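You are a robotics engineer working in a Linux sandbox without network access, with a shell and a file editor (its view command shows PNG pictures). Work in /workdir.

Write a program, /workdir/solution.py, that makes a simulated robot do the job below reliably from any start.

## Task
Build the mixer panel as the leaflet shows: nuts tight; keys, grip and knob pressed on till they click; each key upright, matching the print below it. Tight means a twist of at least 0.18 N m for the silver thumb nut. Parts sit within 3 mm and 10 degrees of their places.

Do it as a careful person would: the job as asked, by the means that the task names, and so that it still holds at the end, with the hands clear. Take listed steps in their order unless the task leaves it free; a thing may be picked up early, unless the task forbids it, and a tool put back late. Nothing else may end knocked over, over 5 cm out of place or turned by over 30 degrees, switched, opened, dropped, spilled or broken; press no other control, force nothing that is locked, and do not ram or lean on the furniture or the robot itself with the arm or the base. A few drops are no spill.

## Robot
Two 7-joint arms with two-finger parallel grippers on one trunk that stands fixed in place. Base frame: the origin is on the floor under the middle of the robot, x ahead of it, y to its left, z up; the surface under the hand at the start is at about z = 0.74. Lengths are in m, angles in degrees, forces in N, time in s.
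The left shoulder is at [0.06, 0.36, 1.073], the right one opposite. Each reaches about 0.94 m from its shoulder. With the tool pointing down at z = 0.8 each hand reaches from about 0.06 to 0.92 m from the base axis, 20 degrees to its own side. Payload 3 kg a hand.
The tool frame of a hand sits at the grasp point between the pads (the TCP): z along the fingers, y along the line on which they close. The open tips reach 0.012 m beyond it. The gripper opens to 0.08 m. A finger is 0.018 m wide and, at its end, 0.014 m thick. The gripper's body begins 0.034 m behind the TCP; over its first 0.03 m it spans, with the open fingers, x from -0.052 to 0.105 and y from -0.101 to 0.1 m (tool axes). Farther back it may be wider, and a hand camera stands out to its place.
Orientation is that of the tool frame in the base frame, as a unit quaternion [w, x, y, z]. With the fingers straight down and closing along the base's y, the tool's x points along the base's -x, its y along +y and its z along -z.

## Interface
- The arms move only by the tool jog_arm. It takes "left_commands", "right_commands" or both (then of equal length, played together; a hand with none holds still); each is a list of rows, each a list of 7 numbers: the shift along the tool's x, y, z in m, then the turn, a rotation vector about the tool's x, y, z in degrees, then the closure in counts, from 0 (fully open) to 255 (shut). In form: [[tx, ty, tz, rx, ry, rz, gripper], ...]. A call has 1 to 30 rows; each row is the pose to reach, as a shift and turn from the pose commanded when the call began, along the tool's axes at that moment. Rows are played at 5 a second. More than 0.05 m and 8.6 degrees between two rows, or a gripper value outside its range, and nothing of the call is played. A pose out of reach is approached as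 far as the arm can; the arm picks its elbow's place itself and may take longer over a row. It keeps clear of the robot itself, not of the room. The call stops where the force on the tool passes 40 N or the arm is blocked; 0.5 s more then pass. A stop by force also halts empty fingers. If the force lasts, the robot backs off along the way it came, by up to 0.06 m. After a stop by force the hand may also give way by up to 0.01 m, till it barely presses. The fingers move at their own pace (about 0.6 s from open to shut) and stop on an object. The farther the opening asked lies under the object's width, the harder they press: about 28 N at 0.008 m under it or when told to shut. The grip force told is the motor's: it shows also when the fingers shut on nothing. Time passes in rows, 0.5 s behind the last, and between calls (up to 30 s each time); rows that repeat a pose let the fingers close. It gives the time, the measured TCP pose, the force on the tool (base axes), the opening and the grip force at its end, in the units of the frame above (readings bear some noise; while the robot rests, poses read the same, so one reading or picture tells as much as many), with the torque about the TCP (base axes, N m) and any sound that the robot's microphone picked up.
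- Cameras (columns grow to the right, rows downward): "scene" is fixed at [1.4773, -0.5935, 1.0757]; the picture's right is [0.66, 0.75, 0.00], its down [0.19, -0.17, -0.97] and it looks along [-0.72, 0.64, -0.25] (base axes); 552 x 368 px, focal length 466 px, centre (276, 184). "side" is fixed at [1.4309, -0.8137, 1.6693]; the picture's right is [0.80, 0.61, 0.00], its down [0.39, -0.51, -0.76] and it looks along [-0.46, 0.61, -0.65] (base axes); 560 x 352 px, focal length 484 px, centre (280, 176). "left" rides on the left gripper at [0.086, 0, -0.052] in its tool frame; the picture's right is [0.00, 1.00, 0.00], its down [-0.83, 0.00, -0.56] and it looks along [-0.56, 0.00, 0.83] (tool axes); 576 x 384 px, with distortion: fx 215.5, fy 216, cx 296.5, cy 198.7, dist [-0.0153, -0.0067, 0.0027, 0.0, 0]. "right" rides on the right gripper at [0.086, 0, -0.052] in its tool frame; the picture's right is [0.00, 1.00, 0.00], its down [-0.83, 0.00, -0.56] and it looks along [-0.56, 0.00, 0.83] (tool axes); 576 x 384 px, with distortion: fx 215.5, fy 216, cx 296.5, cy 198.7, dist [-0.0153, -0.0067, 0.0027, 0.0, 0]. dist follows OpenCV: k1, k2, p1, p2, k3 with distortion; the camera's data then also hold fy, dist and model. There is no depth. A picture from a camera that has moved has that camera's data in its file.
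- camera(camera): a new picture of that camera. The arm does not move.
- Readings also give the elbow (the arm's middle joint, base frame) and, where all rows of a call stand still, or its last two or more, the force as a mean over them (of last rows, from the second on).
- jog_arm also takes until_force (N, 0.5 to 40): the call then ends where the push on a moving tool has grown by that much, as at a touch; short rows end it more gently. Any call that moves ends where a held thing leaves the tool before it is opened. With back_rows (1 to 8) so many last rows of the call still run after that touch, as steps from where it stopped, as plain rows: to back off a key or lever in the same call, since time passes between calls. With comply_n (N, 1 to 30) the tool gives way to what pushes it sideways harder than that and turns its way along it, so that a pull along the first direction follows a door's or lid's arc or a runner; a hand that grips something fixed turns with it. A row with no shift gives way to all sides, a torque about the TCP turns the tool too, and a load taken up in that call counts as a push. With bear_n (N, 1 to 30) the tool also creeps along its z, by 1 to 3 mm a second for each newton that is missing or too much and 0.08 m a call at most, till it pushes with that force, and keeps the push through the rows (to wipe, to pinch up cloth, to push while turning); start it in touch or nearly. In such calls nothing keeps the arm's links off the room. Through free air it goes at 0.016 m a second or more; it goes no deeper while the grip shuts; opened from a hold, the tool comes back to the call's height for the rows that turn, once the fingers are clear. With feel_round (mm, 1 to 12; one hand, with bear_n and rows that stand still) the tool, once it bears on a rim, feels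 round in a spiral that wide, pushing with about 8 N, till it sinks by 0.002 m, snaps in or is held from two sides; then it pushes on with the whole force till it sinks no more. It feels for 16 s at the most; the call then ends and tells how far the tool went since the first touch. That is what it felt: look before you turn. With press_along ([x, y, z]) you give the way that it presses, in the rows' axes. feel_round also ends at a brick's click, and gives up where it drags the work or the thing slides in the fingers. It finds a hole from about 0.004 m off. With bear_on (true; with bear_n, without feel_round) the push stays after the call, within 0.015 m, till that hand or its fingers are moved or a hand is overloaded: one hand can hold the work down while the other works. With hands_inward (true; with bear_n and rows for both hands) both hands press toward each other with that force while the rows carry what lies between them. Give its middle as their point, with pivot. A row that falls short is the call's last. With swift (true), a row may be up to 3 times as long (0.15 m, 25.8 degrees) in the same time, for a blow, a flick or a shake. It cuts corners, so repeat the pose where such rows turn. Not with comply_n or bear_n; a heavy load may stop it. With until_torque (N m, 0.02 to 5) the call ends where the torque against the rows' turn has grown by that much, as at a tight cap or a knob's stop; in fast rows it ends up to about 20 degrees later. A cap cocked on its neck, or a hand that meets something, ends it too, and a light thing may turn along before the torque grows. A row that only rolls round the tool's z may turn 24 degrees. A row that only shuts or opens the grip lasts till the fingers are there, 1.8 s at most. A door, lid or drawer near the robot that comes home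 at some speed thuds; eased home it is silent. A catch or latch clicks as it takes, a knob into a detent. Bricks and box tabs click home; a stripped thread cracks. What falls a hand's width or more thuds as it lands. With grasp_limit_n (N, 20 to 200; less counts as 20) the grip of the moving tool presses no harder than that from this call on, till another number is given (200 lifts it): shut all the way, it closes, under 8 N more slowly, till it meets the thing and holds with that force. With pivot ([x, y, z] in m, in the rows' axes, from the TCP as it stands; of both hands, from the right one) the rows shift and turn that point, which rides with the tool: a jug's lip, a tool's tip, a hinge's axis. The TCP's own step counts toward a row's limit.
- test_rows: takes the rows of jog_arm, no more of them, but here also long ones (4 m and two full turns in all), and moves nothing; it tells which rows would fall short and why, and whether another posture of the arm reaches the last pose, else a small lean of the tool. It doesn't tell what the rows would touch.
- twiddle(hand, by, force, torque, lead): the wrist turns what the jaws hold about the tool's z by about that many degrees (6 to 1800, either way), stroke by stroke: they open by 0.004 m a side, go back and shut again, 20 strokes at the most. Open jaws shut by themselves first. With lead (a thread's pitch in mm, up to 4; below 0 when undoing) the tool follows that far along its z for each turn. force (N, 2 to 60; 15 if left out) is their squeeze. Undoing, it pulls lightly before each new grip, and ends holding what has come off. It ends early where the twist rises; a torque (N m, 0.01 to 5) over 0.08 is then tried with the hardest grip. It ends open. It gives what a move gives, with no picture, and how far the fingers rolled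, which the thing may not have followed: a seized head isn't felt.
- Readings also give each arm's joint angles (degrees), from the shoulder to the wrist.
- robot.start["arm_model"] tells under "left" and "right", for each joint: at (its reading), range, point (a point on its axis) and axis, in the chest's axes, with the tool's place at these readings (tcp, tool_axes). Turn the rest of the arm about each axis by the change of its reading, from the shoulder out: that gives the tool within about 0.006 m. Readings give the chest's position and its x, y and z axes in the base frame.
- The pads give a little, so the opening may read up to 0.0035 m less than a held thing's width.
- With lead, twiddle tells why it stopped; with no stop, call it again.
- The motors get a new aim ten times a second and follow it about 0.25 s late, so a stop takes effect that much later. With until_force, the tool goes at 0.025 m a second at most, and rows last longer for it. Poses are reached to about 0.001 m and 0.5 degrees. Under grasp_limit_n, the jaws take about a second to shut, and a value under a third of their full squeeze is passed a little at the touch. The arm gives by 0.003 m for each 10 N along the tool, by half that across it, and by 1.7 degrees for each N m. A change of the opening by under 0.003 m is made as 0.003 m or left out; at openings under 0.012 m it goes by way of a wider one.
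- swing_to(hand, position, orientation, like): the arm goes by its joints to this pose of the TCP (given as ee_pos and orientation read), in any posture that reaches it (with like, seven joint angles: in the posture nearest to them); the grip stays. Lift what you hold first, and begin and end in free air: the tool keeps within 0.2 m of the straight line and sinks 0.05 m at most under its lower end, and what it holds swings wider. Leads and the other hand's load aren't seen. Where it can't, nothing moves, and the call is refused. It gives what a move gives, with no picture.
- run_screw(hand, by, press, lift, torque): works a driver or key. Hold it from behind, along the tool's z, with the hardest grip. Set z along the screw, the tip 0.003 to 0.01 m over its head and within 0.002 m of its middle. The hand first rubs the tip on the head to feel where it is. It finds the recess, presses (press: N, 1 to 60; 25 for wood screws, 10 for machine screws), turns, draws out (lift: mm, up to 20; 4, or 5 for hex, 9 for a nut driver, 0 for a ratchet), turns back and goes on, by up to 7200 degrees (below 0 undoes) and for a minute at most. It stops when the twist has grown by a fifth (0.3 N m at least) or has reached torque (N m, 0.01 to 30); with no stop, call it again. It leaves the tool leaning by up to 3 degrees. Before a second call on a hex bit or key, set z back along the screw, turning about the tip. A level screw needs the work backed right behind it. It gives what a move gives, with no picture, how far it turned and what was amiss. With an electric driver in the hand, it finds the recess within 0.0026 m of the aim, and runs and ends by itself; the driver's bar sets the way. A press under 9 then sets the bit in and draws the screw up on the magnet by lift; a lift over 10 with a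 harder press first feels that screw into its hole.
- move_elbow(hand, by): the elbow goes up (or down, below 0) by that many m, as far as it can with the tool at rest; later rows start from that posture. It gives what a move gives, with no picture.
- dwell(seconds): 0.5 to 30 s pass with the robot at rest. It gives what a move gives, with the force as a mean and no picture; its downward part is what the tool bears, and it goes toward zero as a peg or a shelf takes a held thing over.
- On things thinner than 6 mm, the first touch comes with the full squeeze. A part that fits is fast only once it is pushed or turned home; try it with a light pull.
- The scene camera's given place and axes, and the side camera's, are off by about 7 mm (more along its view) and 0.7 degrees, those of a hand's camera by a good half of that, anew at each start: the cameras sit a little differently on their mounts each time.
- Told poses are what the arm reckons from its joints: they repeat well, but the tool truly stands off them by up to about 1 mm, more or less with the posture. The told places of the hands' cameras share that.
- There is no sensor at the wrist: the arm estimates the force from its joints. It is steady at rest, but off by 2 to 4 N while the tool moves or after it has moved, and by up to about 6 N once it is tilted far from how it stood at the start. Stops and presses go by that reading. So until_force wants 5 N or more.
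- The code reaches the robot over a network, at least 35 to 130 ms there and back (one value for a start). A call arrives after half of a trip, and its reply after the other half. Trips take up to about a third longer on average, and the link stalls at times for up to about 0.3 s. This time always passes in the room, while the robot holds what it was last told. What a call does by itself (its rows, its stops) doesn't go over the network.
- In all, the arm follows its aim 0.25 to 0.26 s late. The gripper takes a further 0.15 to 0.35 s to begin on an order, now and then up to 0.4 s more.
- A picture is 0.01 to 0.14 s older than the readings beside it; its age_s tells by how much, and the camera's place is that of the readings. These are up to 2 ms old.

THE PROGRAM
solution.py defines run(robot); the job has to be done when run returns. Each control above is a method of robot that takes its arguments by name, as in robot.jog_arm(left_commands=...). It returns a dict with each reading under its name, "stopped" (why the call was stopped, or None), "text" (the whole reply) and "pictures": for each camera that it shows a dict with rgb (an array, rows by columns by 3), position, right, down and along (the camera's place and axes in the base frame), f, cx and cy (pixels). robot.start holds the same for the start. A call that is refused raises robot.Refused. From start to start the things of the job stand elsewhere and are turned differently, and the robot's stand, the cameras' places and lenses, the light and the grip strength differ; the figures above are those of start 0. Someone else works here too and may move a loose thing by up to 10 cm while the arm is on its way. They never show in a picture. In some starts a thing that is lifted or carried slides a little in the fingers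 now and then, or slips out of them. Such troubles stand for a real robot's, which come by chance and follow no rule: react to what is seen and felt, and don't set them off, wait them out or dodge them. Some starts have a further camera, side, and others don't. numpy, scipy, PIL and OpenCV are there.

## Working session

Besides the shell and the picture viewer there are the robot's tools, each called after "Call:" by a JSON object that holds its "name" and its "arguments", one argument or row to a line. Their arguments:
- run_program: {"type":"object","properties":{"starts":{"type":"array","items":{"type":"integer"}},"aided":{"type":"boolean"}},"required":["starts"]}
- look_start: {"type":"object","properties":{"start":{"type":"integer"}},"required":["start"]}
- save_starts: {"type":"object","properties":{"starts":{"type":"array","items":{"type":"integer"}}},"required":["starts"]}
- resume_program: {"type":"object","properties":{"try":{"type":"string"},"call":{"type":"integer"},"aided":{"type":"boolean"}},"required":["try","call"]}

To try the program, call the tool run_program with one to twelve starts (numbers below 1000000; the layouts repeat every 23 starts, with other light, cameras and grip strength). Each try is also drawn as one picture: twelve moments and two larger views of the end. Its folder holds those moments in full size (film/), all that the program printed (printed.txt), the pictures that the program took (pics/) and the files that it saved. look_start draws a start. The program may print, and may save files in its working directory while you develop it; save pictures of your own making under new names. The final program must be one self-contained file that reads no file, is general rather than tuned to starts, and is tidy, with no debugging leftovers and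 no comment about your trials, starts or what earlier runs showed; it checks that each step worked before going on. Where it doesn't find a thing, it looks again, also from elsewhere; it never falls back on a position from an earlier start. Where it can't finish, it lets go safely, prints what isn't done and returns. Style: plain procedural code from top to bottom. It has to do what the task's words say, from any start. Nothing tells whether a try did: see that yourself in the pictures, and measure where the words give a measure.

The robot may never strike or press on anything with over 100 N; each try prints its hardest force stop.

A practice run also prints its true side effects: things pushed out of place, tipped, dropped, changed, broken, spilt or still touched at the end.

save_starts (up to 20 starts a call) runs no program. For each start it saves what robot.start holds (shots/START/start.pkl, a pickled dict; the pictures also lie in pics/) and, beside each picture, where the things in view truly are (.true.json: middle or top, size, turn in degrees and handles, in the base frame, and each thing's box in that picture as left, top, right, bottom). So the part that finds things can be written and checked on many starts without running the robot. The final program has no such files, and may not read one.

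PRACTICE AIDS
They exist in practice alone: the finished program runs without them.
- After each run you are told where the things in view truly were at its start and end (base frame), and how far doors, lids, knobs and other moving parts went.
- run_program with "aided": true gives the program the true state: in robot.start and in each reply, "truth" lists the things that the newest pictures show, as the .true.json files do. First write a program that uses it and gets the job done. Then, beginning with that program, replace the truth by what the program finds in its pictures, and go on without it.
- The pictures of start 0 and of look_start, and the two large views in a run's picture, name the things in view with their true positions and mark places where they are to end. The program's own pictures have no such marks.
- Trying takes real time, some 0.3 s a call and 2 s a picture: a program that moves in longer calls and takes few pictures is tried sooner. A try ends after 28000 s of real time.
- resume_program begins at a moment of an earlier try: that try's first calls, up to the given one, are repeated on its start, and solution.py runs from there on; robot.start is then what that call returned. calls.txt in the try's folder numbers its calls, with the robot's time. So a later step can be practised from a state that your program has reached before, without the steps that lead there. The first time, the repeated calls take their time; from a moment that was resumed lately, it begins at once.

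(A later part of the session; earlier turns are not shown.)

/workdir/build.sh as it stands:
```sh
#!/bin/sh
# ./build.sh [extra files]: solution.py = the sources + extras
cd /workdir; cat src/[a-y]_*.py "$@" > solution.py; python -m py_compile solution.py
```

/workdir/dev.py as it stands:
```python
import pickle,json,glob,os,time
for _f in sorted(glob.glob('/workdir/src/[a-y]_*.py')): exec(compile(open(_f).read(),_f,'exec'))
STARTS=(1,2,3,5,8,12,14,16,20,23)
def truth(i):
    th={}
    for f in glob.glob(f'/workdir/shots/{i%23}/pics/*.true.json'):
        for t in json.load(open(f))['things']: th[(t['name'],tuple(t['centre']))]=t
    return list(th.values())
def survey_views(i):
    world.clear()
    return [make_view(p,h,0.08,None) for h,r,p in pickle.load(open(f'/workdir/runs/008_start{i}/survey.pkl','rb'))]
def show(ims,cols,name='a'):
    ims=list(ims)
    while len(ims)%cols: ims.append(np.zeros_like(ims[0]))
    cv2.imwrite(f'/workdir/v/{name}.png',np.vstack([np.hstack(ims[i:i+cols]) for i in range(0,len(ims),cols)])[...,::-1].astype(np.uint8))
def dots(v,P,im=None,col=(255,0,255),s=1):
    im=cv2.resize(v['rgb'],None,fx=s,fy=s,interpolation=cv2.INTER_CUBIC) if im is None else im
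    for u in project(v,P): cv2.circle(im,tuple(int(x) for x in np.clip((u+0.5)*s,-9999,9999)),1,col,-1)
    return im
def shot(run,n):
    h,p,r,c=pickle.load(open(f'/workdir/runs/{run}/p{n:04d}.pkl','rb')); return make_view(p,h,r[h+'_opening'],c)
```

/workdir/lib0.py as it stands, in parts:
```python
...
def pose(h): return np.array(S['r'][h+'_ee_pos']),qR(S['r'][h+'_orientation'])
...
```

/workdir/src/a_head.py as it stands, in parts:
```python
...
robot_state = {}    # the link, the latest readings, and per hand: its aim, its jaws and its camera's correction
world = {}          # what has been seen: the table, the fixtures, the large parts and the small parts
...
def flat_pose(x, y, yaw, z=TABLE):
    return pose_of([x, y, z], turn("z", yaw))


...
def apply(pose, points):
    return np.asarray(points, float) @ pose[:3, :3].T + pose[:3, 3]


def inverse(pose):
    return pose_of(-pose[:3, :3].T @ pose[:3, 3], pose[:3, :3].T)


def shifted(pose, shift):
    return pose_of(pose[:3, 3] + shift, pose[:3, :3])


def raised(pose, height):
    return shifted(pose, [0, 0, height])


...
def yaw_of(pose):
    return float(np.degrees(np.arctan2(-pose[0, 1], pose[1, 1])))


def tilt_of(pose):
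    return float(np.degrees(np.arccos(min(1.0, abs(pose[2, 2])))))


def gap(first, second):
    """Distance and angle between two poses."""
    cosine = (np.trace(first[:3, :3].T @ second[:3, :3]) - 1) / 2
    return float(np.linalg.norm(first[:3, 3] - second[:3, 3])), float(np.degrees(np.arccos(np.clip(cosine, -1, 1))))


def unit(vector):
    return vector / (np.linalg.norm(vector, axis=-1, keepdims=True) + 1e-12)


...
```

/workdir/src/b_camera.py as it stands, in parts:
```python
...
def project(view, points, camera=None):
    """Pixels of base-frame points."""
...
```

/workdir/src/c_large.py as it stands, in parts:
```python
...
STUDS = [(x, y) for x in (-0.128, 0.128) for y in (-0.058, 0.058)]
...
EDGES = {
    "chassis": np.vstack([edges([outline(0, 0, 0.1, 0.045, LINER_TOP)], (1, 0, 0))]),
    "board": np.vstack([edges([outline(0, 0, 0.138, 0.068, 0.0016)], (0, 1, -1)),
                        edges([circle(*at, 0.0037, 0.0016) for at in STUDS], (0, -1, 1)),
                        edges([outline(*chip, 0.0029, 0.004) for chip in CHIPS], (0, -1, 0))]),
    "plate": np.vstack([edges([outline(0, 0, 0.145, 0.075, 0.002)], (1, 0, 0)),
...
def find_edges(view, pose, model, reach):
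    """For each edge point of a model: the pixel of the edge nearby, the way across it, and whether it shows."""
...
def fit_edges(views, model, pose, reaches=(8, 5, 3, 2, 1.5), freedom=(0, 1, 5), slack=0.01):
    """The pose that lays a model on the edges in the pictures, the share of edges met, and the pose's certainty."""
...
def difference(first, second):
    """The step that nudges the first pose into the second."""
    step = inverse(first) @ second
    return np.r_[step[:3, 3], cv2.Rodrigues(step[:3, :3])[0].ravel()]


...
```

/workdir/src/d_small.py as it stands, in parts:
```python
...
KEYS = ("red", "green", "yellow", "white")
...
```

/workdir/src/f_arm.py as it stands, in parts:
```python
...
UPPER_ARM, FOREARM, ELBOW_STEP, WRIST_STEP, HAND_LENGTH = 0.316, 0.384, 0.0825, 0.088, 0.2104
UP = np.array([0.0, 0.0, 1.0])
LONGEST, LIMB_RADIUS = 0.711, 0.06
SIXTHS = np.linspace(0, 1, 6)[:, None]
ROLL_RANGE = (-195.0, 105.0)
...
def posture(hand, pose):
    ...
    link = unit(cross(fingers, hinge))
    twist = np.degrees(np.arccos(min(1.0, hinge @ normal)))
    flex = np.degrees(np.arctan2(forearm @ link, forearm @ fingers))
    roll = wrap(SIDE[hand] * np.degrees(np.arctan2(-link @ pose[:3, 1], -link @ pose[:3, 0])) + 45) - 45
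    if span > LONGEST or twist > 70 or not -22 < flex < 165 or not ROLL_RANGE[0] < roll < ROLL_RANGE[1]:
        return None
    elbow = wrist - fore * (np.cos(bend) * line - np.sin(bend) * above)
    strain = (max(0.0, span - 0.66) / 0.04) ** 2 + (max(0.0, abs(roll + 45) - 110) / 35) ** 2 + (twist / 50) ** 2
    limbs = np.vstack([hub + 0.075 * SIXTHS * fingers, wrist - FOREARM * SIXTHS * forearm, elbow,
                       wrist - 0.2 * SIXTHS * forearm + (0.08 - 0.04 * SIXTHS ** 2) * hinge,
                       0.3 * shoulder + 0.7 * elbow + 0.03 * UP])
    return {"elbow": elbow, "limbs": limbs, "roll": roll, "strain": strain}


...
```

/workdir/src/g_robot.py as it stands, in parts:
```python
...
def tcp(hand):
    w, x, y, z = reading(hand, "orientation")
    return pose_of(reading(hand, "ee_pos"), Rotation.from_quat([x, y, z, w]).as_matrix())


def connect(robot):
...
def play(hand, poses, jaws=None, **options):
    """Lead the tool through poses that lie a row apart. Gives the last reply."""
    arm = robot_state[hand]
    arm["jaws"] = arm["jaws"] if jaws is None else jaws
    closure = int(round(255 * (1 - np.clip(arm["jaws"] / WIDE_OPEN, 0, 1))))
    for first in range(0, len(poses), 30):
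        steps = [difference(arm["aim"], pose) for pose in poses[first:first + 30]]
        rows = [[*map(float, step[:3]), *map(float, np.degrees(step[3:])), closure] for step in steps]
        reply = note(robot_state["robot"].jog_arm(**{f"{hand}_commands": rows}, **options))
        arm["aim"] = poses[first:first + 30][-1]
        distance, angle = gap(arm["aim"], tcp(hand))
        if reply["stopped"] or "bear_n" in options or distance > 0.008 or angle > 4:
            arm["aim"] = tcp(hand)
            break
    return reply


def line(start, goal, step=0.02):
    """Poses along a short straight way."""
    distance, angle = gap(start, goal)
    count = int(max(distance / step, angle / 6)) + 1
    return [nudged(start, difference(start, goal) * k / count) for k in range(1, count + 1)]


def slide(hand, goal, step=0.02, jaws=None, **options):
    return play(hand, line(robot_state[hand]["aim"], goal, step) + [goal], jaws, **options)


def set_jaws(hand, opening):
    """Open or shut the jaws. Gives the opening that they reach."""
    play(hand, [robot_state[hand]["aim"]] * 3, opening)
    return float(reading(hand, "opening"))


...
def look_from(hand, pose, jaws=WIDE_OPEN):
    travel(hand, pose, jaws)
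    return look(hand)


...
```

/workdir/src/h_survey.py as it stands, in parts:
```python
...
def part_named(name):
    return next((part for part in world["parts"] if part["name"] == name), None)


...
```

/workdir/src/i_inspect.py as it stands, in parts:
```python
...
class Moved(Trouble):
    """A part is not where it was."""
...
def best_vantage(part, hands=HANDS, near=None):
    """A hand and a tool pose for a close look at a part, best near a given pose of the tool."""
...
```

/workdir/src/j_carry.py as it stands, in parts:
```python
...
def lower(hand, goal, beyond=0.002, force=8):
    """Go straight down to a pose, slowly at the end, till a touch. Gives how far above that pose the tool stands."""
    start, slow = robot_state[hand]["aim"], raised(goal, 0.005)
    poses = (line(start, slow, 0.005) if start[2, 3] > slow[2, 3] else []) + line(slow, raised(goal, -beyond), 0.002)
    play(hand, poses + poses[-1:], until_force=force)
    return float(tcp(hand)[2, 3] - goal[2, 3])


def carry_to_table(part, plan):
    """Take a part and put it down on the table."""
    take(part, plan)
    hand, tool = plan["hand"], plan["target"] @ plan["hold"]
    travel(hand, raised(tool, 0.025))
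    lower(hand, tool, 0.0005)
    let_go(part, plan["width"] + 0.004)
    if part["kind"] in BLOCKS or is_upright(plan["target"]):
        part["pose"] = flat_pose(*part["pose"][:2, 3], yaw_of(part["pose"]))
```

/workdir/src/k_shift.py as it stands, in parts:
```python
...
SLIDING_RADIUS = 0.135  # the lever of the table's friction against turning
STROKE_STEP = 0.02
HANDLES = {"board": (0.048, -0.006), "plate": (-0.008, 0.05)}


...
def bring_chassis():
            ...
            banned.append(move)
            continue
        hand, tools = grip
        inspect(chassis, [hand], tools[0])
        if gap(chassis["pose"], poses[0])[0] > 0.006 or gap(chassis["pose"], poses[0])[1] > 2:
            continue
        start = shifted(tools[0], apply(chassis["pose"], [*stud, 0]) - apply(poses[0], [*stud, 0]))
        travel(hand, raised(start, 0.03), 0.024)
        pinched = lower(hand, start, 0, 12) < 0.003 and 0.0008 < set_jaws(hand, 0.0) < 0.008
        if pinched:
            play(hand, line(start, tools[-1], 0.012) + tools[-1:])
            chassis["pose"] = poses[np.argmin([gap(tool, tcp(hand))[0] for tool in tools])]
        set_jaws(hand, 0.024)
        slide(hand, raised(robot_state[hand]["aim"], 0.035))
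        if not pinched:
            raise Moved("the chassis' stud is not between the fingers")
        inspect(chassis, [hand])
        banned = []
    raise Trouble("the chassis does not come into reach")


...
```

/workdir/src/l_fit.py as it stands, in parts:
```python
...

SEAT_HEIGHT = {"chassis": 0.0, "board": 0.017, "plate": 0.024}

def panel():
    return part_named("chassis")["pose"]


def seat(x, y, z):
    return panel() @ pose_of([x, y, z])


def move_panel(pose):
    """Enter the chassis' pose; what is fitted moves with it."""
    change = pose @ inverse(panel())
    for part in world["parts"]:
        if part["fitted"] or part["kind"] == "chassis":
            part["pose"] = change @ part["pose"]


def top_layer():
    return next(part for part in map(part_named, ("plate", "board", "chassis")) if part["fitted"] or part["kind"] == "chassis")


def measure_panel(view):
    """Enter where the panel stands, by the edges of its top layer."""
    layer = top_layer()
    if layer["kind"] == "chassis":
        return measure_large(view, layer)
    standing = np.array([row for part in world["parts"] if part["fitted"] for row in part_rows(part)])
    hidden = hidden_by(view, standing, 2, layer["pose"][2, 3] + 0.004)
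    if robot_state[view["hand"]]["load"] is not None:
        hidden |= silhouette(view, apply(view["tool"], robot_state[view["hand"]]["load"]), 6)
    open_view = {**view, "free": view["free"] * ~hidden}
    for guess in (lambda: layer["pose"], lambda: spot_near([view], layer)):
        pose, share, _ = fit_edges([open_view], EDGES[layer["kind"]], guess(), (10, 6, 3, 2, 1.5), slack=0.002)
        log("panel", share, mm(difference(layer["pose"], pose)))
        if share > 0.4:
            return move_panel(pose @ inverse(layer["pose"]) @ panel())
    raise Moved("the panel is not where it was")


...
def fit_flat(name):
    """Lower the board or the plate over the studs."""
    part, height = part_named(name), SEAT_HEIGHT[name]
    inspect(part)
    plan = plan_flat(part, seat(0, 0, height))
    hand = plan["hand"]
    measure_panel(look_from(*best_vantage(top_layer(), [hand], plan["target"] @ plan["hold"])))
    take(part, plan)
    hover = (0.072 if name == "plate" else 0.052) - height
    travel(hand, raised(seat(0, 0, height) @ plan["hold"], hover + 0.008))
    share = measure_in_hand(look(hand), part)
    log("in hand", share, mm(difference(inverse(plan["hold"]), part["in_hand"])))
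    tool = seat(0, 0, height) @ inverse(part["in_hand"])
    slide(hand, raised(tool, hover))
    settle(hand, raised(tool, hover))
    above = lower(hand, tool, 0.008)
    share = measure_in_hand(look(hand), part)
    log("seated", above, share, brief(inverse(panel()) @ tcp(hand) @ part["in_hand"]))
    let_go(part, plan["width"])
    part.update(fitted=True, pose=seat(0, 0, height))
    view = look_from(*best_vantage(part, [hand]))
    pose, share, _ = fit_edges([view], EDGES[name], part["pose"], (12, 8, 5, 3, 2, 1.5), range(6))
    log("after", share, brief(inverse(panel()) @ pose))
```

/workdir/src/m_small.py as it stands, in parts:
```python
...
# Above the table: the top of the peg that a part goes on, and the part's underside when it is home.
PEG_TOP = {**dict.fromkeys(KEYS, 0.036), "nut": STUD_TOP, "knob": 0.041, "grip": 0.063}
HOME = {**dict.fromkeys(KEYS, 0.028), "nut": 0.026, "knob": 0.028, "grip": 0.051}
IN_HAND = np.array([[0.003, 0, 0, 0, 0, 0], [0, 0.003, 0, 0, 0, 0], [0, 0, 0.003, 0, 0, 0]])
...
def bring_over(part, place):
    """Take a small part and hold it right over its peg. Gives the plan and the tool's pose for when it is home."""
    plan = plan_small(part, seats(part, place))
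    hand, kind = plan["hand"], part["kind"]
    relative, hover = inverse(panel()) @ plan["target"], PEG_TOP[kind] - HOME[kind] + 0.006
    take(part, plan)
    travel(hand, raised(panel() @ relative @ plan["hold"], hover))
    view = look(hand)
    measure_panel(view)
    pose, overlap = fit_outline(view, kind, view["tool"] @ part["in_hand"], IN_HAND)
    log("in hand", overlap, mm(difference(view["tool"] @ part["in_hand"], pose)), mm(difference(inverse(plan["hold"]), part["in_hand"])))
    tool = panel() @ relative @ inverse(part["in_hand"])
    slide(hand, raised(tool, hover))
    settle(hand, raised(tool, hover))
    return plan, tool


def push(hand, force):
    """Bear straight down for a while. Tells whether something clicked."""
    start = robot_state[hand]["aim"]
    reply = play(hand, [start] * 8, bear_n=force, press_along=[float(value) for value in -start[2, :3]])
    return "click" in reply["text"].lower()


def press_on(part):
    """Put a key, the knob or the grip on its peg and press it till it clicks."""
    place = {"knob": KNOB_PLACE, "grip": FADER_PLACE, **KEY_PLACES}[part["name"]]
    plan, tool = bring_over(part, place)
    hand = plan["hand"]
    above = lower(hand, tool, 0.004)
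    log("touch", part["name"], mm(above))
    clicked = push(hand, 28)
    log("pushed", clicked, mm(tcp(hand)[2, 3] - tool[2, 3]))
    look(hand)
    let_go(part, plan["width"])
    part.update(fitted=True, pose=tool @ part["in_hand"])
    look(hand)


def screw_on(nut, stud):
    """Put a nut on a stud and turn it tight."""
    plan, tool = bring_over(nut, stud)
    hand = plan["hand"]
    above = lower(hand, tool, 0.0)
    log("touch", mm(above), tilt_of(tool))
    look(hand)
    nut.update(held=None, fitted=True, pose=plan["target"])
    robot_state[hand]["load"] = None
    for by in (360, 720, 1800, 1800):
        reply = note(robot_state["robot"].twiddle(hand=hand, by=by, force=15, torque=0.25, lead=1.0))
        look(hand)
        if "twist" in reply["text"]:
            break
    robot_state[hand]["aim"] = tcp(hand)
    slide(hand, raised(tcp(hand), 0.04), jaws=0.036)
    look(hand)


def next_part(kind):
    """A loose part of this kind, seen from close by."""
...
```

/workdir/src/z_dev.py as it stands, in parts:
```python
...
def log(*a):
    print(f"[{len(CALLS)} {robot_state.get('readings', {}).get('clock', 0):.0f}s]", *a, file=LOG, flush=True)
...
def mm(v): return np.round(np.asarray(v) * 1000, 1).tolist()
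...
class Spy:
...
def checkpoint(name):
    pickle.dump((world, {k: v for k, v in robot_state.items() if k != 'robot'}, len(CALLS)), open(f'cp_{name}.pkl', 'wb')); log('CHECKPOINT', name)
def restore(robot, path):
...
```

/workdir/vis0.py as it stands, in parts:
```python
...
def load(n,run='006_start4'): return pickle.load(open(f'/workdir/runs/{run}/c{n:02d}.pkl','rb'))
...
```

```bash
cd /workdir && python - <<'EOF'
def sub(f,a,b):
    s=open(f).read(); assert a in s,(f,a); open(f,'w').write(s.replace(a,b))
sub('src/f_arm.py','wrist - FOREARM * SIXTHS * forearm, elbow,','wrist - FOREARM * SIXTHS * forearm, wrist - 0.035 * hinge, elbow,')
sub('src/f_arm.py','0.711, 0.06\n','0.711, 0.062\n')
sub('src/l_fit.py','"board": 0.017, "plate": 0.024','"board": 0.0183, "plate": 0.0263')
sub('src/l_fit.py','''    above = lower(hand, tool, 0.008)
''','''    above = lower(hand, tool, 0.002)
    for width in (3, 5):
        if above > 0.003:
            bear_down(hand, 10, width)
            above = tcp(hand)[2, 3] - tool[2, 3]
''')
sub('src/j_carry.py','''def carry_to_table(''','''def bear_down(hand, force, width=None):
    """Bear straight down for a while; with a width in mm, feel round for the hole first. Tells whether it clicked."""
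    start = robot_state[hand]["aim"]
    feeling = {} if width is None else {"feel_round": width}
    reply = play(hand, [start] * 8, bear_n=force, press_along=[float(value) for value in -start[2, :3]], **feeling)
    return "click" in reply["text"].lower()


def carry_to_table(''')
s=open('src/m_small.py').read()
a=s.index('def push'); b=s.index('def press_on'); s=s[:a]+s[b:]
s=s.replace('''    clicked = push(hand, 28)
''','''    clicked = bear_down(hand, 28, 3 if above > 0.005 else None)
''')
s=s.replace('''    log("touch", mm(above), tilt_of(tool))
''','''    log("touch", mm(above), tilt_of(tool))
    bear_down(hand, 8, 3)
    log("felt", mm((tcp(hand) - tool)[:3, 3]))
''')
s=s.replace('''    measure_panel(view)
''','''    if kind != "nut":
        measure_panel(view)
''')
s=s.replace('''    relative, hover =''','''    if kind == "nut":
        measure_panel(look_from(*best_vantage(top_layer(), [hand], plan["target"] @ plan["hold"])))
    relative, hover =''').replace('''    hand, kind = plan["hand"], part["kind"]
''','''    hand, kind, before = plan["hand"], part["kind"], panel()
''').replace('inverse(panel()) @ plan["target"]','inverse(before) @ plan["target"]')
s=s.replace('dict.fromkeys(KEYS, 0.036)','dict.fromkeys(KEYS, 0.0375)').replace('"knob": 0.041, "grip": 0.063','"knob": 0.0425, "grip": 0.0645').replace('"nut": 0.026,','"nut": 0.0283,')
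s=s.replace('if "twist" in reply["text"]','if reply["stopped"]')
open('src/m_small.py','w').write(s)
EOF
cat > x3.py <<'EOF'
def run(robot):
    connect(Spy(robot)); h='left'; robot_state[h]['jaws']=0.0
    d=np.array([-.5,-.866,0])
    for jaws,step,length,o in ((0,.004,.028,{}),(0,.004,.016,{'until_force':20}),(.013,.004,.016,{'until_force':12}),(.013,.004,.016,{'until_force':20}),(.013,.006,.036,{}),(.013,.012,.048,{})):
        set_jaws(h,jaws); a=robot_state[h]['aim']; log('TRY',jaws,step,o)
        play(h,line(a,shifted(a,d*length),step*1.01),**o)
    set_jaws(h,.024); slide(h,raised(tcp(h),.04))
EOF
./build.sh src/z_dev.py x3.py
```

```text
(no output)
```

Call:
{"name": "resume_program", "arguments": {
  "try": "013_start2",
  "call": 103
}}

```text
start 2: the program ran to its end; ended at 211 s after 14 calls; force stops 0; side effects: none; picture: runs/014_start2/film.png
truly, at the start (base frame, m): panel chassis middle [0.857, 0.009, 0.76], turned -176.0 degrees; circuit board middle [0.901, -0.305, 0.763], turned 82.0 degrees; face plate middle [0.908, 0.339, 0.752], turned -157.0 degrees; silver thumb nut middle [0.583, 0.085, 0.748], turned 30.0 degrees; silver thumb nut middle [0.665, 0.247, 0.748], turned 12.0 degrees; silver thumb nut middle [0.637, 0.327, 0.748], turned 20.0 degrees; silver thumb nut middle [0.529, 0.312, 0.748], turned 127.0 degrees; red key cap middle [0.722, -0.189, 0.748], turned 74.0 degrees; red key cap middle [0.61, -0.373, 0.748], turned -79.0 degrees; red key cap middle [0.652, -0.286, 0.748], turned 162.0 degrees; red key cap middle [0.795, -0.128, 0.748], turned -69.0 degrees; green key cap middle [0.58, -0.188, 0.748], turned 120.0 degrees; green key cap middle [0.626, -0.472, 0.748], turned -62.0 degrees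; green key cap middle [0.72, -0.118, 0.748], turned 89.0 degrees; green key cap middle [0.655, -0.358, 0.748], turned 149.0 degrees; white key cap middle [0.603, -0.042, 0.748], turned 39.0 degrees
truly, at the end (base frame, m): panel chassis middle [0.822, -0.034, 0.76], turned -153.0 degrees; circuit board middle [0.901, -0.305, 0.763], turned 82.0 degrees; face plate middle [0.908, 0.339, 0.752], turned -157.0 degrees; silver thumb nut middle [0.583, 0.085, 0.748], turned 30.0 degrees; silver thumb nut middle [0.665, 0.247, 0.748], turned 12.0 degrees; silver thumb nut middle [0.637, 0.327, 0.748], turned 20.0 degrees; silver thumb nut middle [0.529, 0.312, 0.748], turned 127.0 degrees; red key cap middle [0.591, -0.26, 0.748], turned 105.0 degrees; red key cap middle [0.61, -0.373, 0.748], turned -79.0 degrees; red key cap middle [0.652, -0.286, 0.748], turned 162.0 degrees; red key cap middle [0.68, -0.425, 0.748], turned -90.0 degrees; green key cap middle [0.58, -0.188, 0.748], turned 120.0 degrees; green key cap middle [0.626, -0.472, 0.748], turned -62.0 degrees; green key cap middle [0.531, -0.275, 0.748], turned 105.0 degrees; green key cap middle [0.655, -0.358, 0.748], turned 149.0 degrees; white key cap middle [0.603, -0.042, 0.748], turned 39.0 degrees
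```

```bash
cd /workdir && d=$(ls -d runs/014*); grep -v "^   \|set_jaws" $d/log.txt | cut -c1-220; cat > x4.py <<'EOF'
def run(robot):
    restore(Spy(robot), '/workdir/runs/013_start14/cp_board.pkl')
    try:
        part_named('board')['pose'] = seat(0, 0, .0183)
        fit_flat('plate'); checkpoint('plate')
        screw_on(next_part('nut'), STUDS[0]); checkpoint('nut')
        for k in ('red', 'green', 'knob'): press_on(next_part(k)); checkpoint(k)
    except Exception: log(traceback.format_exc()); print(traceback.format_exc()[-200:]); checkpoint('end')
EOF
./build.sh src/z_dev.py x4.py
```

```text
[1 192s] TRY 0 0.004 {}
[2 192s] jog_arm left 7 _run_code/<module>/run  [713.7, 38.5, 778.3] F [3.3, 5.8, 3.3] o 0.0053 38.8  
[3 195s] TRY 0 0.004 {'until_force': 20}
[4 195s] jog_arm left 4 _run_code/<module>/run {'until_force': 20} [706.2, 24.9, 778.2] F [6.4, 6.6, 3.7] o 0.0053 39.4  
[5 199s] TRY 0.013 0.004 {'until_force': 12}
[6 199s] jog_arm left 4 _run_code/<module>/run {'until_force': 12} [699.4, 11.8, 778.6] F [-0.2, -0.1, 0.9] o 0.0135 0.0 STOP stopped in row 4 (left hand): the force on the tool changed by as much as was asked; the comma
[7 202s] TRY 0.013 0.004 {'until_force': 20}
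[8 202s] jog_arm left 4 _run_code/<module>/run {'until_force': 20} [693.6, 3.2, 778.4] F [5.4, 7.2, 2.9] o 0.0142 3.4  
[9 204s] TRY 0.013 0.006 {}
[10 204s] jog_arm left 6 _run_code/<module>/run  [675.4, -28.1, 778.4] F [4.1, 7.8, 0.3] o 0.0142 3.7  
[11 207s] TRY 0.013 0.012 {}
[12 207s] jog_arm left 4 _run_code/<module>/run  [648.3, -73.8, 778.2] F [0.7, -0.1, 0.4] o 0.0132 0.0  
[14 210s] jog_arm left 3 <module>/run/slide  [647.7, -73.2, 817.2] F [0.4, -0.4, -0.4] o 0.0244 0.0  
```

Call:
{"name": "resume_program", "arguments": {
  "try": "013_start14",
  "call": 63
}}

```text
start 14: the program ran to its end; ended at 437 s after 77 calls; force stops 0; side effects: panel key red is still touched; picture: runs/015_start14/film.png
truly, at the start (base frame, m): panel chassis middle [0.549, -0.137, 0.76], turned 162.0 degrees; circuit board middle [0.53, 0.07, 0.763], turned 2.0 degrees; face plate middle [0.568, -0.629, 0.752], turned -140.0 degrees; silver thumb nut middle [0.734, -0.316, 0.748], turned 63.0 degrees; silver thumb nut middle [0.466, -0.339, 0.748], turned -156.0 degrees; silver thumb nut middle [0.812, -0.225, 0.748], turned -11.0 degrees; silver thumb nut middle [0.615, -0.33, 0.748], turned -83.0 degrees; red key cap middle [0.764, 0.33, 0.748], turned -148.0 degrees; red key cap middle [0.638, 0.342, 0.748], turned 7.0 degrees; red key cap middle [0.771, 0.011, 0.748], turned -139.0 degrees; red key cap middle [0.797, -0.063, 0.748], turned -125.0 degrees; green key cap middle [0.702, 0.054, 0.748], turned -11.0 degrees; green key cap middle [0.74, 0.179, 0.748], turned -3.0 degrees; green key cap middle [0.737, 0.218, 0.748], turned -88.0 degrees; green key cap middle [0.513, 0.192, 0.748], turned -134.0 degrees; white key cap middle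 [0.855, 0.106, 0.748], turned 7.0 degrees
truly, at the end (base frame, m): panel chassis middle [0.547, -0.138, 0.76], turned 162.0 degrees; circuit board middle [0.547, -0.138, 0.781], turned 162.0 degrees; face plate middle [0.548, -0.137, 0.778], turned 162.0 degrees; silver thumb nut middle [0.734, -0.316, 0.748], turned 63.0 degrees; silver thumb nut middle [0.466, -0.339, 0.748], turned -156.0 degrees; silver thumb nut middle [0.812, -0.225, 0.748], turned -11.0 degrees; silver thumb nut middle [0.686, -0.123, 0.777], turned -76.0 degrees; red key cap middle [0.764, 0.33, 0.748], turned -148.0 degrees; red key cap middle [0.638, 0.342, 0.748], turned 7.0 degrees; red key cap middle [0.771, 0.011, 0.748], turned -139.0 degrees; red key cap middle [0.543, -0.137, 0.792], turned 162.0 degrees; green key cap middle [0.702, 0.054, 0.748], turned -11.0 degrees; green key cap middle [0.74, 0.179, 0.748], turned -3.0 degrees; green key cap middle [0.737, 0.218, 0.748], turned -88.0 degrees; green key cap middle [0.513, 0.192, 0.748], turned -134.0 degrees; white key cap middle [0.855, 0.106, 0.748], turned 7.0 degrees
over
    measure_panel(view)
    ~~~~~~~~~~~~~^^^^^^
  File "solution.py", line 1810, in measure_panel
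    raise Moved("the panel is not where it was")
<run_path>.Moved: the panel is not where it was
```

```bash
cd /workdir && d=$(ls -d runs/015*); grep -E "CHECKP|STOP|in hand|seated|after|panel|touch|pushed|felt|twiddle|Trouble|Moved|Error|leant|bear_n|click|^       .*\|" $d/log.txt | sed 's/[a-z]* joints allow a turn about the tool.s z of: [^|]*|//; s/; the commanded pose is now the measured one//g' | cut -c1-330 | head -70
```

```text
[69 139s] panel 0.8709677419354839 [-1.1, -1.2, 0.0, 0.0, 0.0, 3.5]
[79 158s] in hand 0.8291457286432161 [1.7, 1.4, 1.2, -1.6, -2.7, -0.2]
[82 160s] jog_arm right 14 run/fit_flat/lower {'until_force': 8} [544.8, -185.8, 785.4] F [-0.1, 3.1, -1.9] o 0.026 42.8 STOP stopped in row 14 (right hand): the force on the tool changed by as much as was asked; the commanded pose now lies on the row's line, as far along as the tool got {'stopped in row 14 (right hand)': "the f
        stopped in row 14 (right hand): the force on the tool changed by as much as was asked; the commanded pose now lies on the row's line, as far along as the tool got
[83 163s] seated 0.0011636344870686877 0.825 [0.4, 0.0, 27.5] y-0.0 t0.1
[87 170s] after 0.917910447761194 [0.3, -0.3, 27.3] y-0.0 t0.2
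[87 170s] CHECKPOINT plate
[91 176s] panel 0.521978021978022 [1.1, -0.9, 0.0, 0.0, 0.0, -3.4]
[101 192s] in hand 0.9666162945103337 [-25.7, -1.1, 14.7, 0.0, 0.0, 0.0] [-0.4, 0.4, 0.4, 8.0, 3.9, 6.2]
[105 195s] jog_arm right 7 run/screw_on/lower {'until_force': 8} [690.2, -121.3, 793.4] F [0.5, 1.5, 1.1] o 0.0241 42.1 STOP stopped in row 4 (right hand): the force on the tool changed by as much as was asked; the commanded pose now lies on the row's line, as far along as the tool got {'stopped in row 4 (right hand)': "the forc
        stopped in row 4 (right hand): the force on the tool changed by as much as was asked; the commanded pose now lies on the row's line, as far along as the tool got
[105 196s] touch 6.5 0.512459209224683
[106 196s] jog_arm right 8 run/screw_on/bear_down {'bear_n': 8, 'press_along': [0.0029927182523805714, 0.004801152276546371, 0.9999839961590781], 'feel_round': 3} [688.0, -122.0, 792.5] F [1.8, 2.9, 0.6] o 0.0235 38.8 STOP stopped in row 8 (right hand): it sank and bears again, or is held from two sides {'the right tool went sin
        the right tool went since the first touch: [-0.0025, -0.0005, -0.0008] | stopped in row 8 (right hand): it sank and bears again, or is held from two sides
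[106 205s] felt [-2.7, -0.7, 5.6]
[108 205s] twiddle right 0 _run_code/<module>/run {'by': 360, 'force': 15, 'torque': 0.25, 'lead': 1.0} [685.6, -122.9, 791.3] F [1.6, 1.9, 0.1] o 0.0375 0.0  {'fingers rolled': 360.0, 'strokes': 4}
       fingers rolled: 360.0 | strokes: 4
[110 236s] twiddle right 0 _run_code/<module>/run {'by': 720, 'force': 15, 'torque': 0.25, 'lead': 1.0} [685.8, -122.8, 789.7] F [-0.2, 2.0, -1.1] o 0.0372 0.0  {'fingers rolled': 720.0, 'strokes': 6}
       fingers rolled: 720.0 | strokes: 6
[112 289s] twiddle right 0 _run_code/<module>/run {'by': 1800, 'force': 15, 'torque': 0.25, 'lead': 1.0} [686.2, -122.5, 786.7] F [0.5, 3.4, 0.7] o 0.0364 0.1  {'fingers rolled': 1020.0, 'strokes': 7}
       fingers rolled: 1020.0 | strokes: 7
[114 355s] twiddle right 0 _run_code/<module>/run {'by': 1800, 'force': 15, 'torque': 0.25, 'lead': 1.0} [686.4, -122.7, 786.7] F [0.8, 2.2, 1.7] o 0.0372 0.1 STOP the twist at the wrist rose to the torque asked for {'fingers rolled': 64.0, 'strokes': 4}
       fingers rolled: 64.0 | strokes: 4 | stopped: the twist at the wrist rose to the torque asked for
[117 389s] CHECKPOINT nut
[140 436s] panel 0.3548387096774194 [1.7, 1.8, 0.0, 0.0, 0.0, 9.1]
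[140 436s] panel 0.1935483870967742 [-28.9, 1.4, 0.0, 0.0, 0.0, 10.2]
    measure_panel(view)
  File "solution.py", line 1810, in measure_panel
    raise Moved("the panel is not where it was")
<run_path>.Moved: the panel is not where it was
[140 436s] CHECKPOINT end
```

```bash
cd /workdir
cat > t2.py <<'EOF'
from dev import *
import dev
ims=[]
for run,n,cp in (('015_start14',91,'plate'),('015_start14',140,'end'),('013_start2',402,'end'),('015_start14',117,'nut')):
    w,s,_=pickle.load(open(f'runs/{run}/cp_{cp}.pkl','rb')); world.clear(); world.update(w); robot_state.update(s)
    v=shot(run,n); p0=seat(0,0,.0263)
    for fr in ((0,1,5),(0,1,2,5),range(6)):
        p,sh,_=fit_edges([v],EDGES['plate'],p0,(10,6,3,2,1.5),fr,slack=.002); print(n,len(fr),round(sh,2),(difference(p0,p)*1e3).round(1))
    px,ac,ok,_=find_edges(v,p,EDGES['plate'],1.5); miss=((project(v,apply(p,EDGES['plate'][:,:3]))-px)*ac).sum(1)
    good=ok&(abs(miss)<.7)
    im=dots(v,apply(p,EDGES['plate'][good,:3]),col=(0,255,0),s=1.5); ims.append(dots(v,apply(p,EDGES['plate'][~good,:3]),im,s=1.5))
show(ims,2)
EOF
python t2.py
```

```text
91 3 0.59 [-0.2 -0.8  0.   0.   0.  -0.5]
91 4 0.92 [-0.1 -0.9  1.6  0.   0.   0. ]
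91 6 0.91 [-0.1 -0.8  1.6 -4.2 -1.4 -0. ]
140 3 0.41 [1.4 1.9 0.  0.  0.  7.6]
140 4 0.75 [1.8 1.9 0.7 0.  0.  3. ]
140 6 0.79 [ 1.8  2.2  0.7 -4.2  0.5  2.6]
402 3 0.27 [-0.1 -2.9  0.   0.   0.   0.3]
402 4 0.82 [ 0.7 -2.4  1.6  0.   0.   0.5]
402 6 0.83 [ 0.7 -2.4  1.5 -2.9  0.7  0.1]
117 3 0.47 [0.9 1.5 0.  0.  0.  6.3]
117 4 0.86 [1.3 1.4 0.9 0.  0.  6. ]
117 6 0.85 [ 1.3  1.5  1.1 -2.  -1.3  6.6]
```

View /workdir/v/a.png

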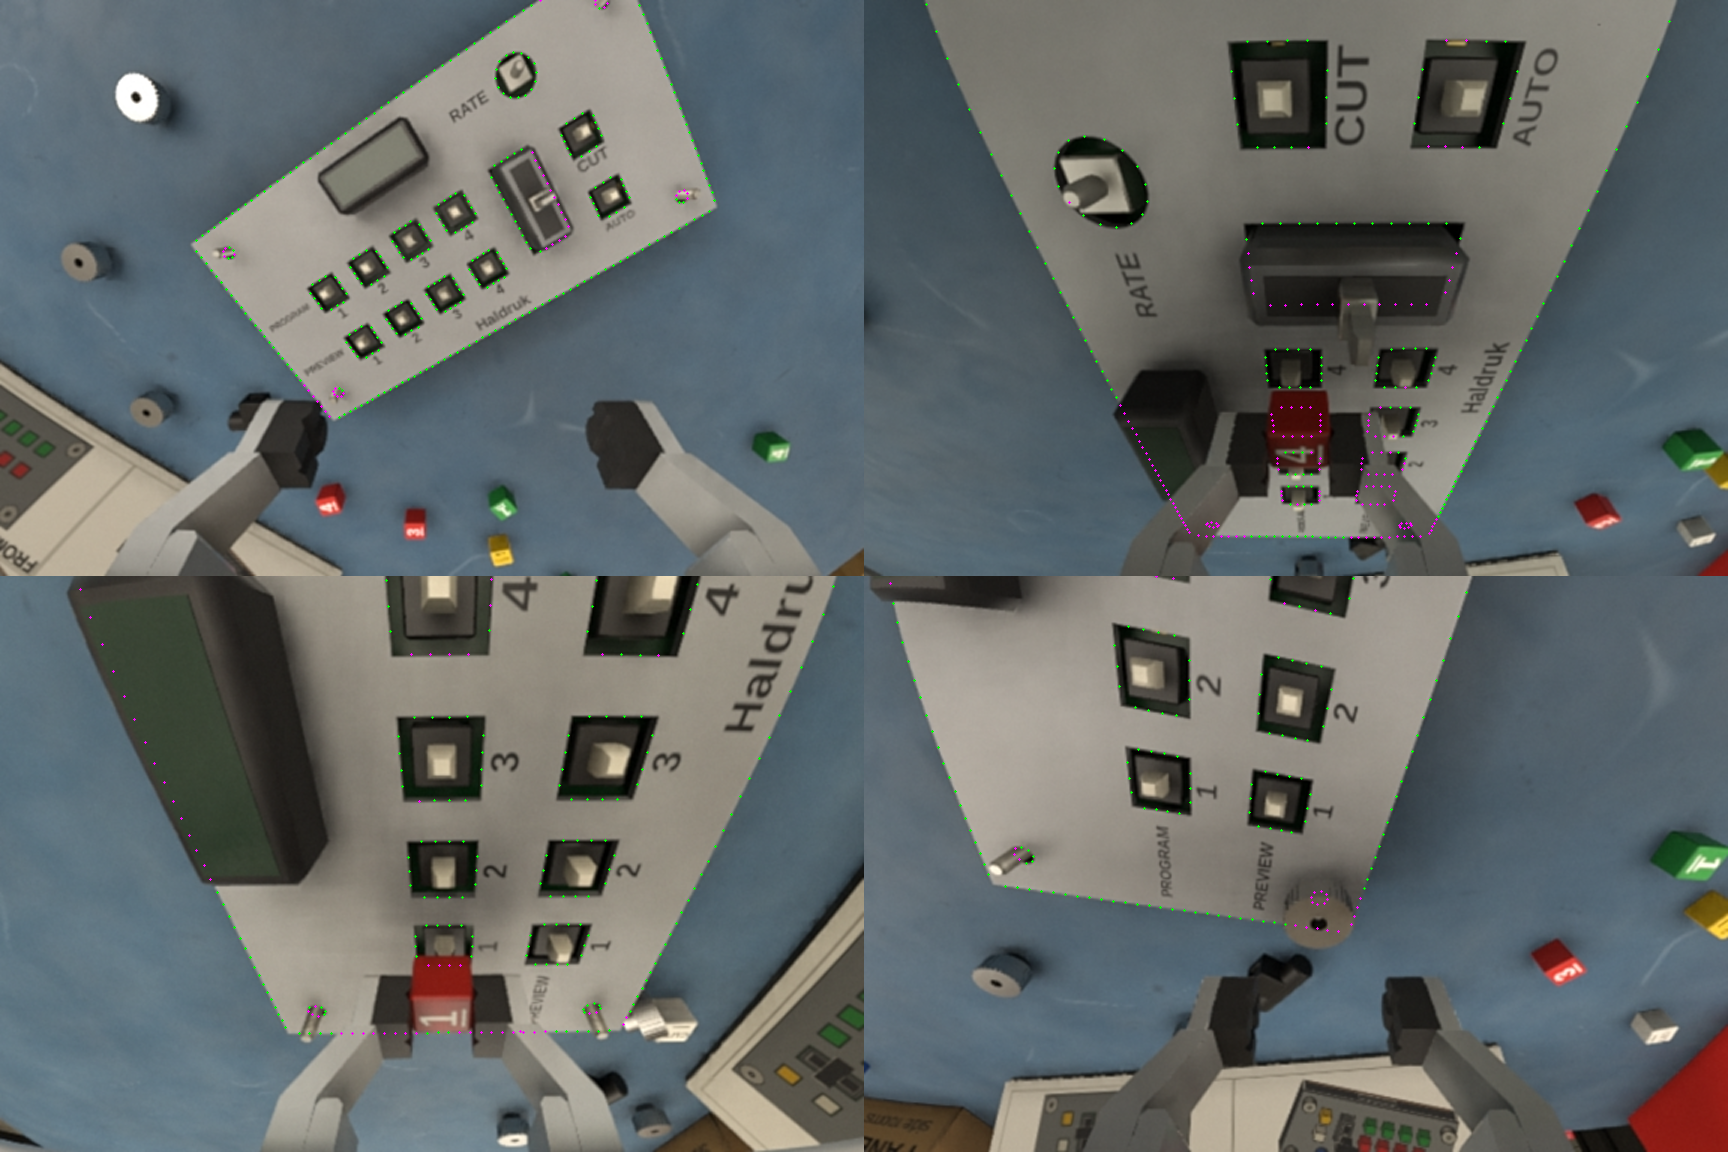

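```bash
cd /workdir && python - <<'EOF'
def sub(f,a,b):
    s=open(f).read(); assert a in s,(f,a); open(f,'w').write(s.replace(a,b))
sub('src/l_fit.py','"plate": 0.0263','"plate": 0.0274')
sub('src/l_fit.py','(10, 6, 3, 2, 1.5), slack=0.002)','(10, 6, 3, 2, 1.5), (0, 1, 2, 5), 0.002)')
sub('src/l_fit.py','''        if share > 0.4:
            return move_panel(pose @ inverse(layer["pose"]) @ panel())''','''        if share > 0.5 and abs(pose[2, 3] - layer["pose"][2, 3]) < 0.003:
            return move_panel(flat_pose(*pose[:2, 3], yaw_of(pose)))''')
sub('src/k_shift.py','''        pinched = lower(hand, start, 0, 12) < 0.003 and 0.0008 < set_jaws(hand, 0.0) < 0.008
        if pinched:
            play(hand, line(start, tools[-1], 0.012) + tools[-1:])
            chassis["pose"] = poses[np.argmin([gap(tool, tcp(hand))[0] for tool in tools])]
        set_jaws(hand, 0.024)
        slide(hand, raised(robot_state[hand]["aim"], 0.035))
        if not pinched:
            raise Moved("the chassis' stud is not between the fingers")
''','''        hooked = lower(hand, start, 0, 12) < 0.003
        if hooked:
            set_jaws(hand, HOOK_GAP)
            way = line(start, shifted(tools[-1], 0.003 * unit((tools[-1] - start)[:3, 3])), 0.008)
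            play(hand, line(start, way[0], 0.003) + way[1:] + way[-1:])
            chassis["pose"] = poses[np.argmin([gap(tool, tcp(hand))[0] for tool in tools])]
        set_jaws(hand, 0.024)
        slide(hand, raised(robot_state[hand]["aim"], 0.035))
        if not hooked:
            raise Moved("something is in the way at the chassis' stud")
''')
sub('src/k_shift.py','STROKE_STEP = 0.02\n','STROKE_STEP = 0.02\nHOOK_GAP = 0.013        # the jaws stay loose round a stud that they pull: a pinched one jams\n')
sub('src/m_small.py','''    bear_down(hand, 8, 3)
''','''    if above > 0.0095:
        bear_down(hand, 8, 3)
''')
sub('src/m_small.py','(360, 720, 1800, 1800)','(1800, 1800, 1800, 1800)')
sub('src/m_small.py','"nut": 0.0283','"nut": 0.029')
EOF
tail -2 runs/015_start14/calls.txt; grep -E "^\[1(1[89]|[23][0-9]) " runs/015_start14/log.txt | grep -v "jog_arm\|camera" | cut -c1-200
cat > x4.py <<'EOF'
def run(robot):
    restore(Spy(robot), '/workdir/runs/015_start14/cp_nut.pkl')
    try:
        part_named('plate')['pose'] = seat(0, 0, .0274)
        for k in ('red', 'green', 'green', 'yellow', 'white', 'knob'): press_on(next_part(k)); checkpoint(k)
    except Exception: log(traceback.format_exc()); print(traceback.format_exc()[-200:]); checkpoint('end')
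EOF
./build.sh src/z_dev.py x4.py
cat > lg.sh <<'EOF'
#!/bin/sh
grep -E "${2:-CHECKP|STOP|in hand|seated|after|panel |touch|pushed|felt|twiddle|Trouble|Moved|Error|leant|bear_n|click|RETRY|^       .*\|}" $1/log.txt | sed -E "s/[a-z]* joints allow a turn about the tool.s z of: [^|]*\|//; s/; the commanded pose (is|now)[a-z',' ]*//g; s/ \{'(stop|the r|the l|finger|sound).*//; s/'press_along': [^]]*\]//; s/stopped in row ([0-9]+) \([a-z]* hand\)/r\1/; s/the force on the tool changed by as much as was asked/touch/" | grep -vE "^ +r[0-9]+: touch" | cut -c1-${3:-230}
EOF
chmod +x lg.sh
```

```text
139 436.5 s jog_arm
140 436.6 s camera
[119 392s] >> measure_small ('red 4', '[798.7, -62.9, 740.0] y-125.4 t0.0') 0.2s
[121 398s] >> measure_small ('red 4', '[797.3, -63.0, 740.0] y-124.8 t0.0') 0.2s
[130 416s] >> carry_to_table ('red 4', 'right', '[694.4, -34.9, 740.0] y120.3 t0.0', np.float64(3.6)) 19.2s
[133 425s] >> measure_small ('red 4', '[695.4, -35.1, 740.0] y119.8 t0.0') 0.2s
```

Call:
{"name": "resume_program", "arguments": {
  "try": "015_start14",
  "call": 117
}}

```text
start 14: the program ran to its end; ended at 614 s after 122 calls; force stops 0; side effects: none; picture: runs/016_start14/film.png
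truly, at the start (base frame, m): panel chassis middle [0.549, -0.137, 0.76], turned 162.0 degrees; circuit board middle [0.53, 0.07, 0.763], turned 2.0 degrees; face plate middle [0.568, -0.629, 0.752], turned -140.0 degrees; silver thumb nut middle [0.734, -0.316, 0.748], turned 63.0 degrees; silver thumb nut middle [0.466, -0.339, 0.748], turned -156.0 degrees; silver thumb nut middle [0.812, -0.225, 0.748], turned -11.0 degrees; silver thumb nut middle [0.615, -0.33, 0.748], turned -83.0 degrees; red key cap middle [0.764, 0.33, 0.748], turned -148.0 degrees; red key cap middle [0.638, 0.342, 0.748], turned 7.0 degrees; red key cap middle [0.771, 0.011, 0.748], turned -139.0 degrees; red key cap middle [0.797, -0.063, 0.748], turned -125.0 degrees; green key cap middle [0.702, 0.054, 0.748], turned -11.0 degrees; green key cap middle [0.74, 0.179, 0.748], turned -3.0 degrees; green key cap middle [0.737, 0.218, 0.748], turned -88.0 degrees; green key cap middle [0.513, 0.192, 0.748], turned -134.0 degrees; white key cap middle [0.855, 0.106, 0.748], turned 7.0 degrees
truly, at the end (base frame, m): panel chassis middle [0.547, -0.138, 0.76], turned 162.0 degrees; circuit board middle [0.548, -0.137, 0.781], turned 162.0 degrees; face plate middle [0.548, -0.137, 0.778], turned 162.0 degrees; silver thumb nut middle [0.734, -0.316, 0.748], turned 63.0 degrees; silver thumb nut middle [0.466, -0.339, 0.748], turned -156.0 degrees; silver thumb nut middle [0.812, -0.225, 0.748], turned -11.0 degrees; silver thumb nut middle [0.686, -0.123, 0.777], turned -76.0 degrees; red key cap middle [0.764, 0.33, 0.748], turned -148.0 degrees; red key cap middle [0.638, 0.342, 0.748], turned 7.0 degrees; red key cap middle [0.771, 0.011, 0.748], turned -139.0 degrees; red key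 cap middle [0.541, -0.139, 0.775], turned 162.0 degrees; green key cap middle [0.644, -0.131, 0.775], turned 161.0 degrees; green key cap middle [0.74, 0.179, 0.748], turned -3.0 degrees; green key cap middle [0.737, 0.218, 0.748], turned -88.0 degrees; green key cap middle [0.553, -0.101, 0.775], turned 162.0 degrees; white key cap middle [0.66, 0.028, 0.748], turned -32.0 degrees
ring_over
    take(part, plan)
    ~~~~^^^^^^^^^^^^
  File "solution.py", line 1324, in take
    raise Moved(f"the {part['name']} is not where it was")
<run_path>.Moved: the white is not where it was
```

```bash
cd /workdir; ./lg.sh runs/016* | head -70
```

```text
[141 438s] panel 0.9457364341085271 [1.9, 1.9, -0.6, 0.0, 0.0, 2.3]
[141 438s] in hand 0.9811078237406403 [-5.8, 0.5, -3.6, 0.0, 0.0, 0.0] [-0.4, -0.2, 0.1, 1.0, -1.7, -1.6]
[144 441s] jog_arm left 9 run/press_on/lower {'until_force': 8} [540.5, -139.3, 786.6] F [-1.6, -1.7, 1.2] o 0.0174 42.9 STOP r9: touch{'stopped in row 9 (left hand)': "the force on the tool changed by as much as was asked"}
[144 443s] touch red 4 0.7
[145 443s] jog_arm left 8 run/press_on/bear_down {'bear_n': 28, } [540.2, -139.4, 785.6] F [-11.1, 9.0, 28.3] o 0.0174 43.4  {'heard': 'snap'}
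        heard: snap
[145 445s] pushed False -0.3
[149 449s] CHECKPOINT red
[161 470s] panel 0.8159203980099502 [-0.3, -0.4, -0.6, 0.0, 0.0, 0.3]
[161 470s] in hand 0.9648081444898111 [0.5, -0.4, -0.4, 0.0, 0.0, 0.0] [-0.2, 0.3, -0.0, -4.4, 3.6, -2.7]
[165 474s] jog_arm left 9 run/press_on/lower {'until_force': 8} [645.2, -130.6, 786.3] F [-1.6, -1.0, 1.6] o 0.0174 42.7 STOP r9: touch{'stopped in row 9 (left hand)': "the force on the tool changed by as much as was asked"}
[165 476s] touch green 1 0.3
[166 476s] jog_arm left 8 run/press_on/bear_down {'bear_n': 28, } [644.7, -131.1, 785.0] F [-13.3, 9.3, 27.9] o 0.0174 43.1  {'heard': 'snap'}
        heard: snap
[166 478s] pushed False -1.0
[170 482s] CHECKPOINT green
[183 511s] panel 0.7960199004975125 [-0.2, -0.1, -0.1, 0.0, 0.0, 4.2]
[183 511s] in hand 0.9670133790286918 [-1.4, -0.4, -1.6, 0.0, 0.0, 0.0] [0.4, -0.1, 0.2, -5.5, 2.3, 1.5]
[187 514s] jog_arm right 9 run/press_on/lower {'until_force': 8} [555.1, -101.2, 786.6] F [1.8, -1.3, 3.6] o 0.0174 43.1 STOP r8: touch{'stopped in row 8 (right hand)': "the force on the tool changed by as much as was asked"}
[187 517s] touch green 4 0.8
[188 517s] jog_arm right 8 run/press_on/bear_down {'bear_n': 28, } [555.2, -101.4, 785.2] F [-6.8, -8.0, 29.1] o 0.0174 43.1  {'heard': 'snap'}
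        heard: snap
[188 519s] pushed False -0.6
[192 523s] CHECKPOINT green
[206 551s] panel 0.8666666666666667 [0.3, 0.7, -0.8, 0.0, 0.0, -4.2]
[206 551s] in hand 0.9790166779307901 [0.2, 2.3, -2.2, 0.0, 0.0, 0.0] [-0.1, -0.1, 0.3, -2.8, -5.3, -1.2]
[210 554s] jog_arm left 9 run/press_on/lower {'until_force': 8} [474.0, -74.7, 786.6] F [-1.0, -2.3, 0.8] o 0.0171 43.1 STOP r9: touch{'stopped in row 9 (left hand)': "the force on the tool changed by as much as was asked"}
[210 556s] touch yellow 0.9
[211 556s] jog_arm left 8 run/press_on/bear_down {'bear_n': 28, } [474.1, -74.6, 785.2] F [-8.7, 6.7, 27.0] o 0.0171 42.8  {'heard': 'snap'}
        heard: snap
[211 559s] pushed False -0.5
[215 563s] CHECKPOINT yellow
    raise Moved(f"the {part['name']} is not where it was")
<run_path>.Moved: the white is not where it was
[239 614s] CHECKPOINT end
```

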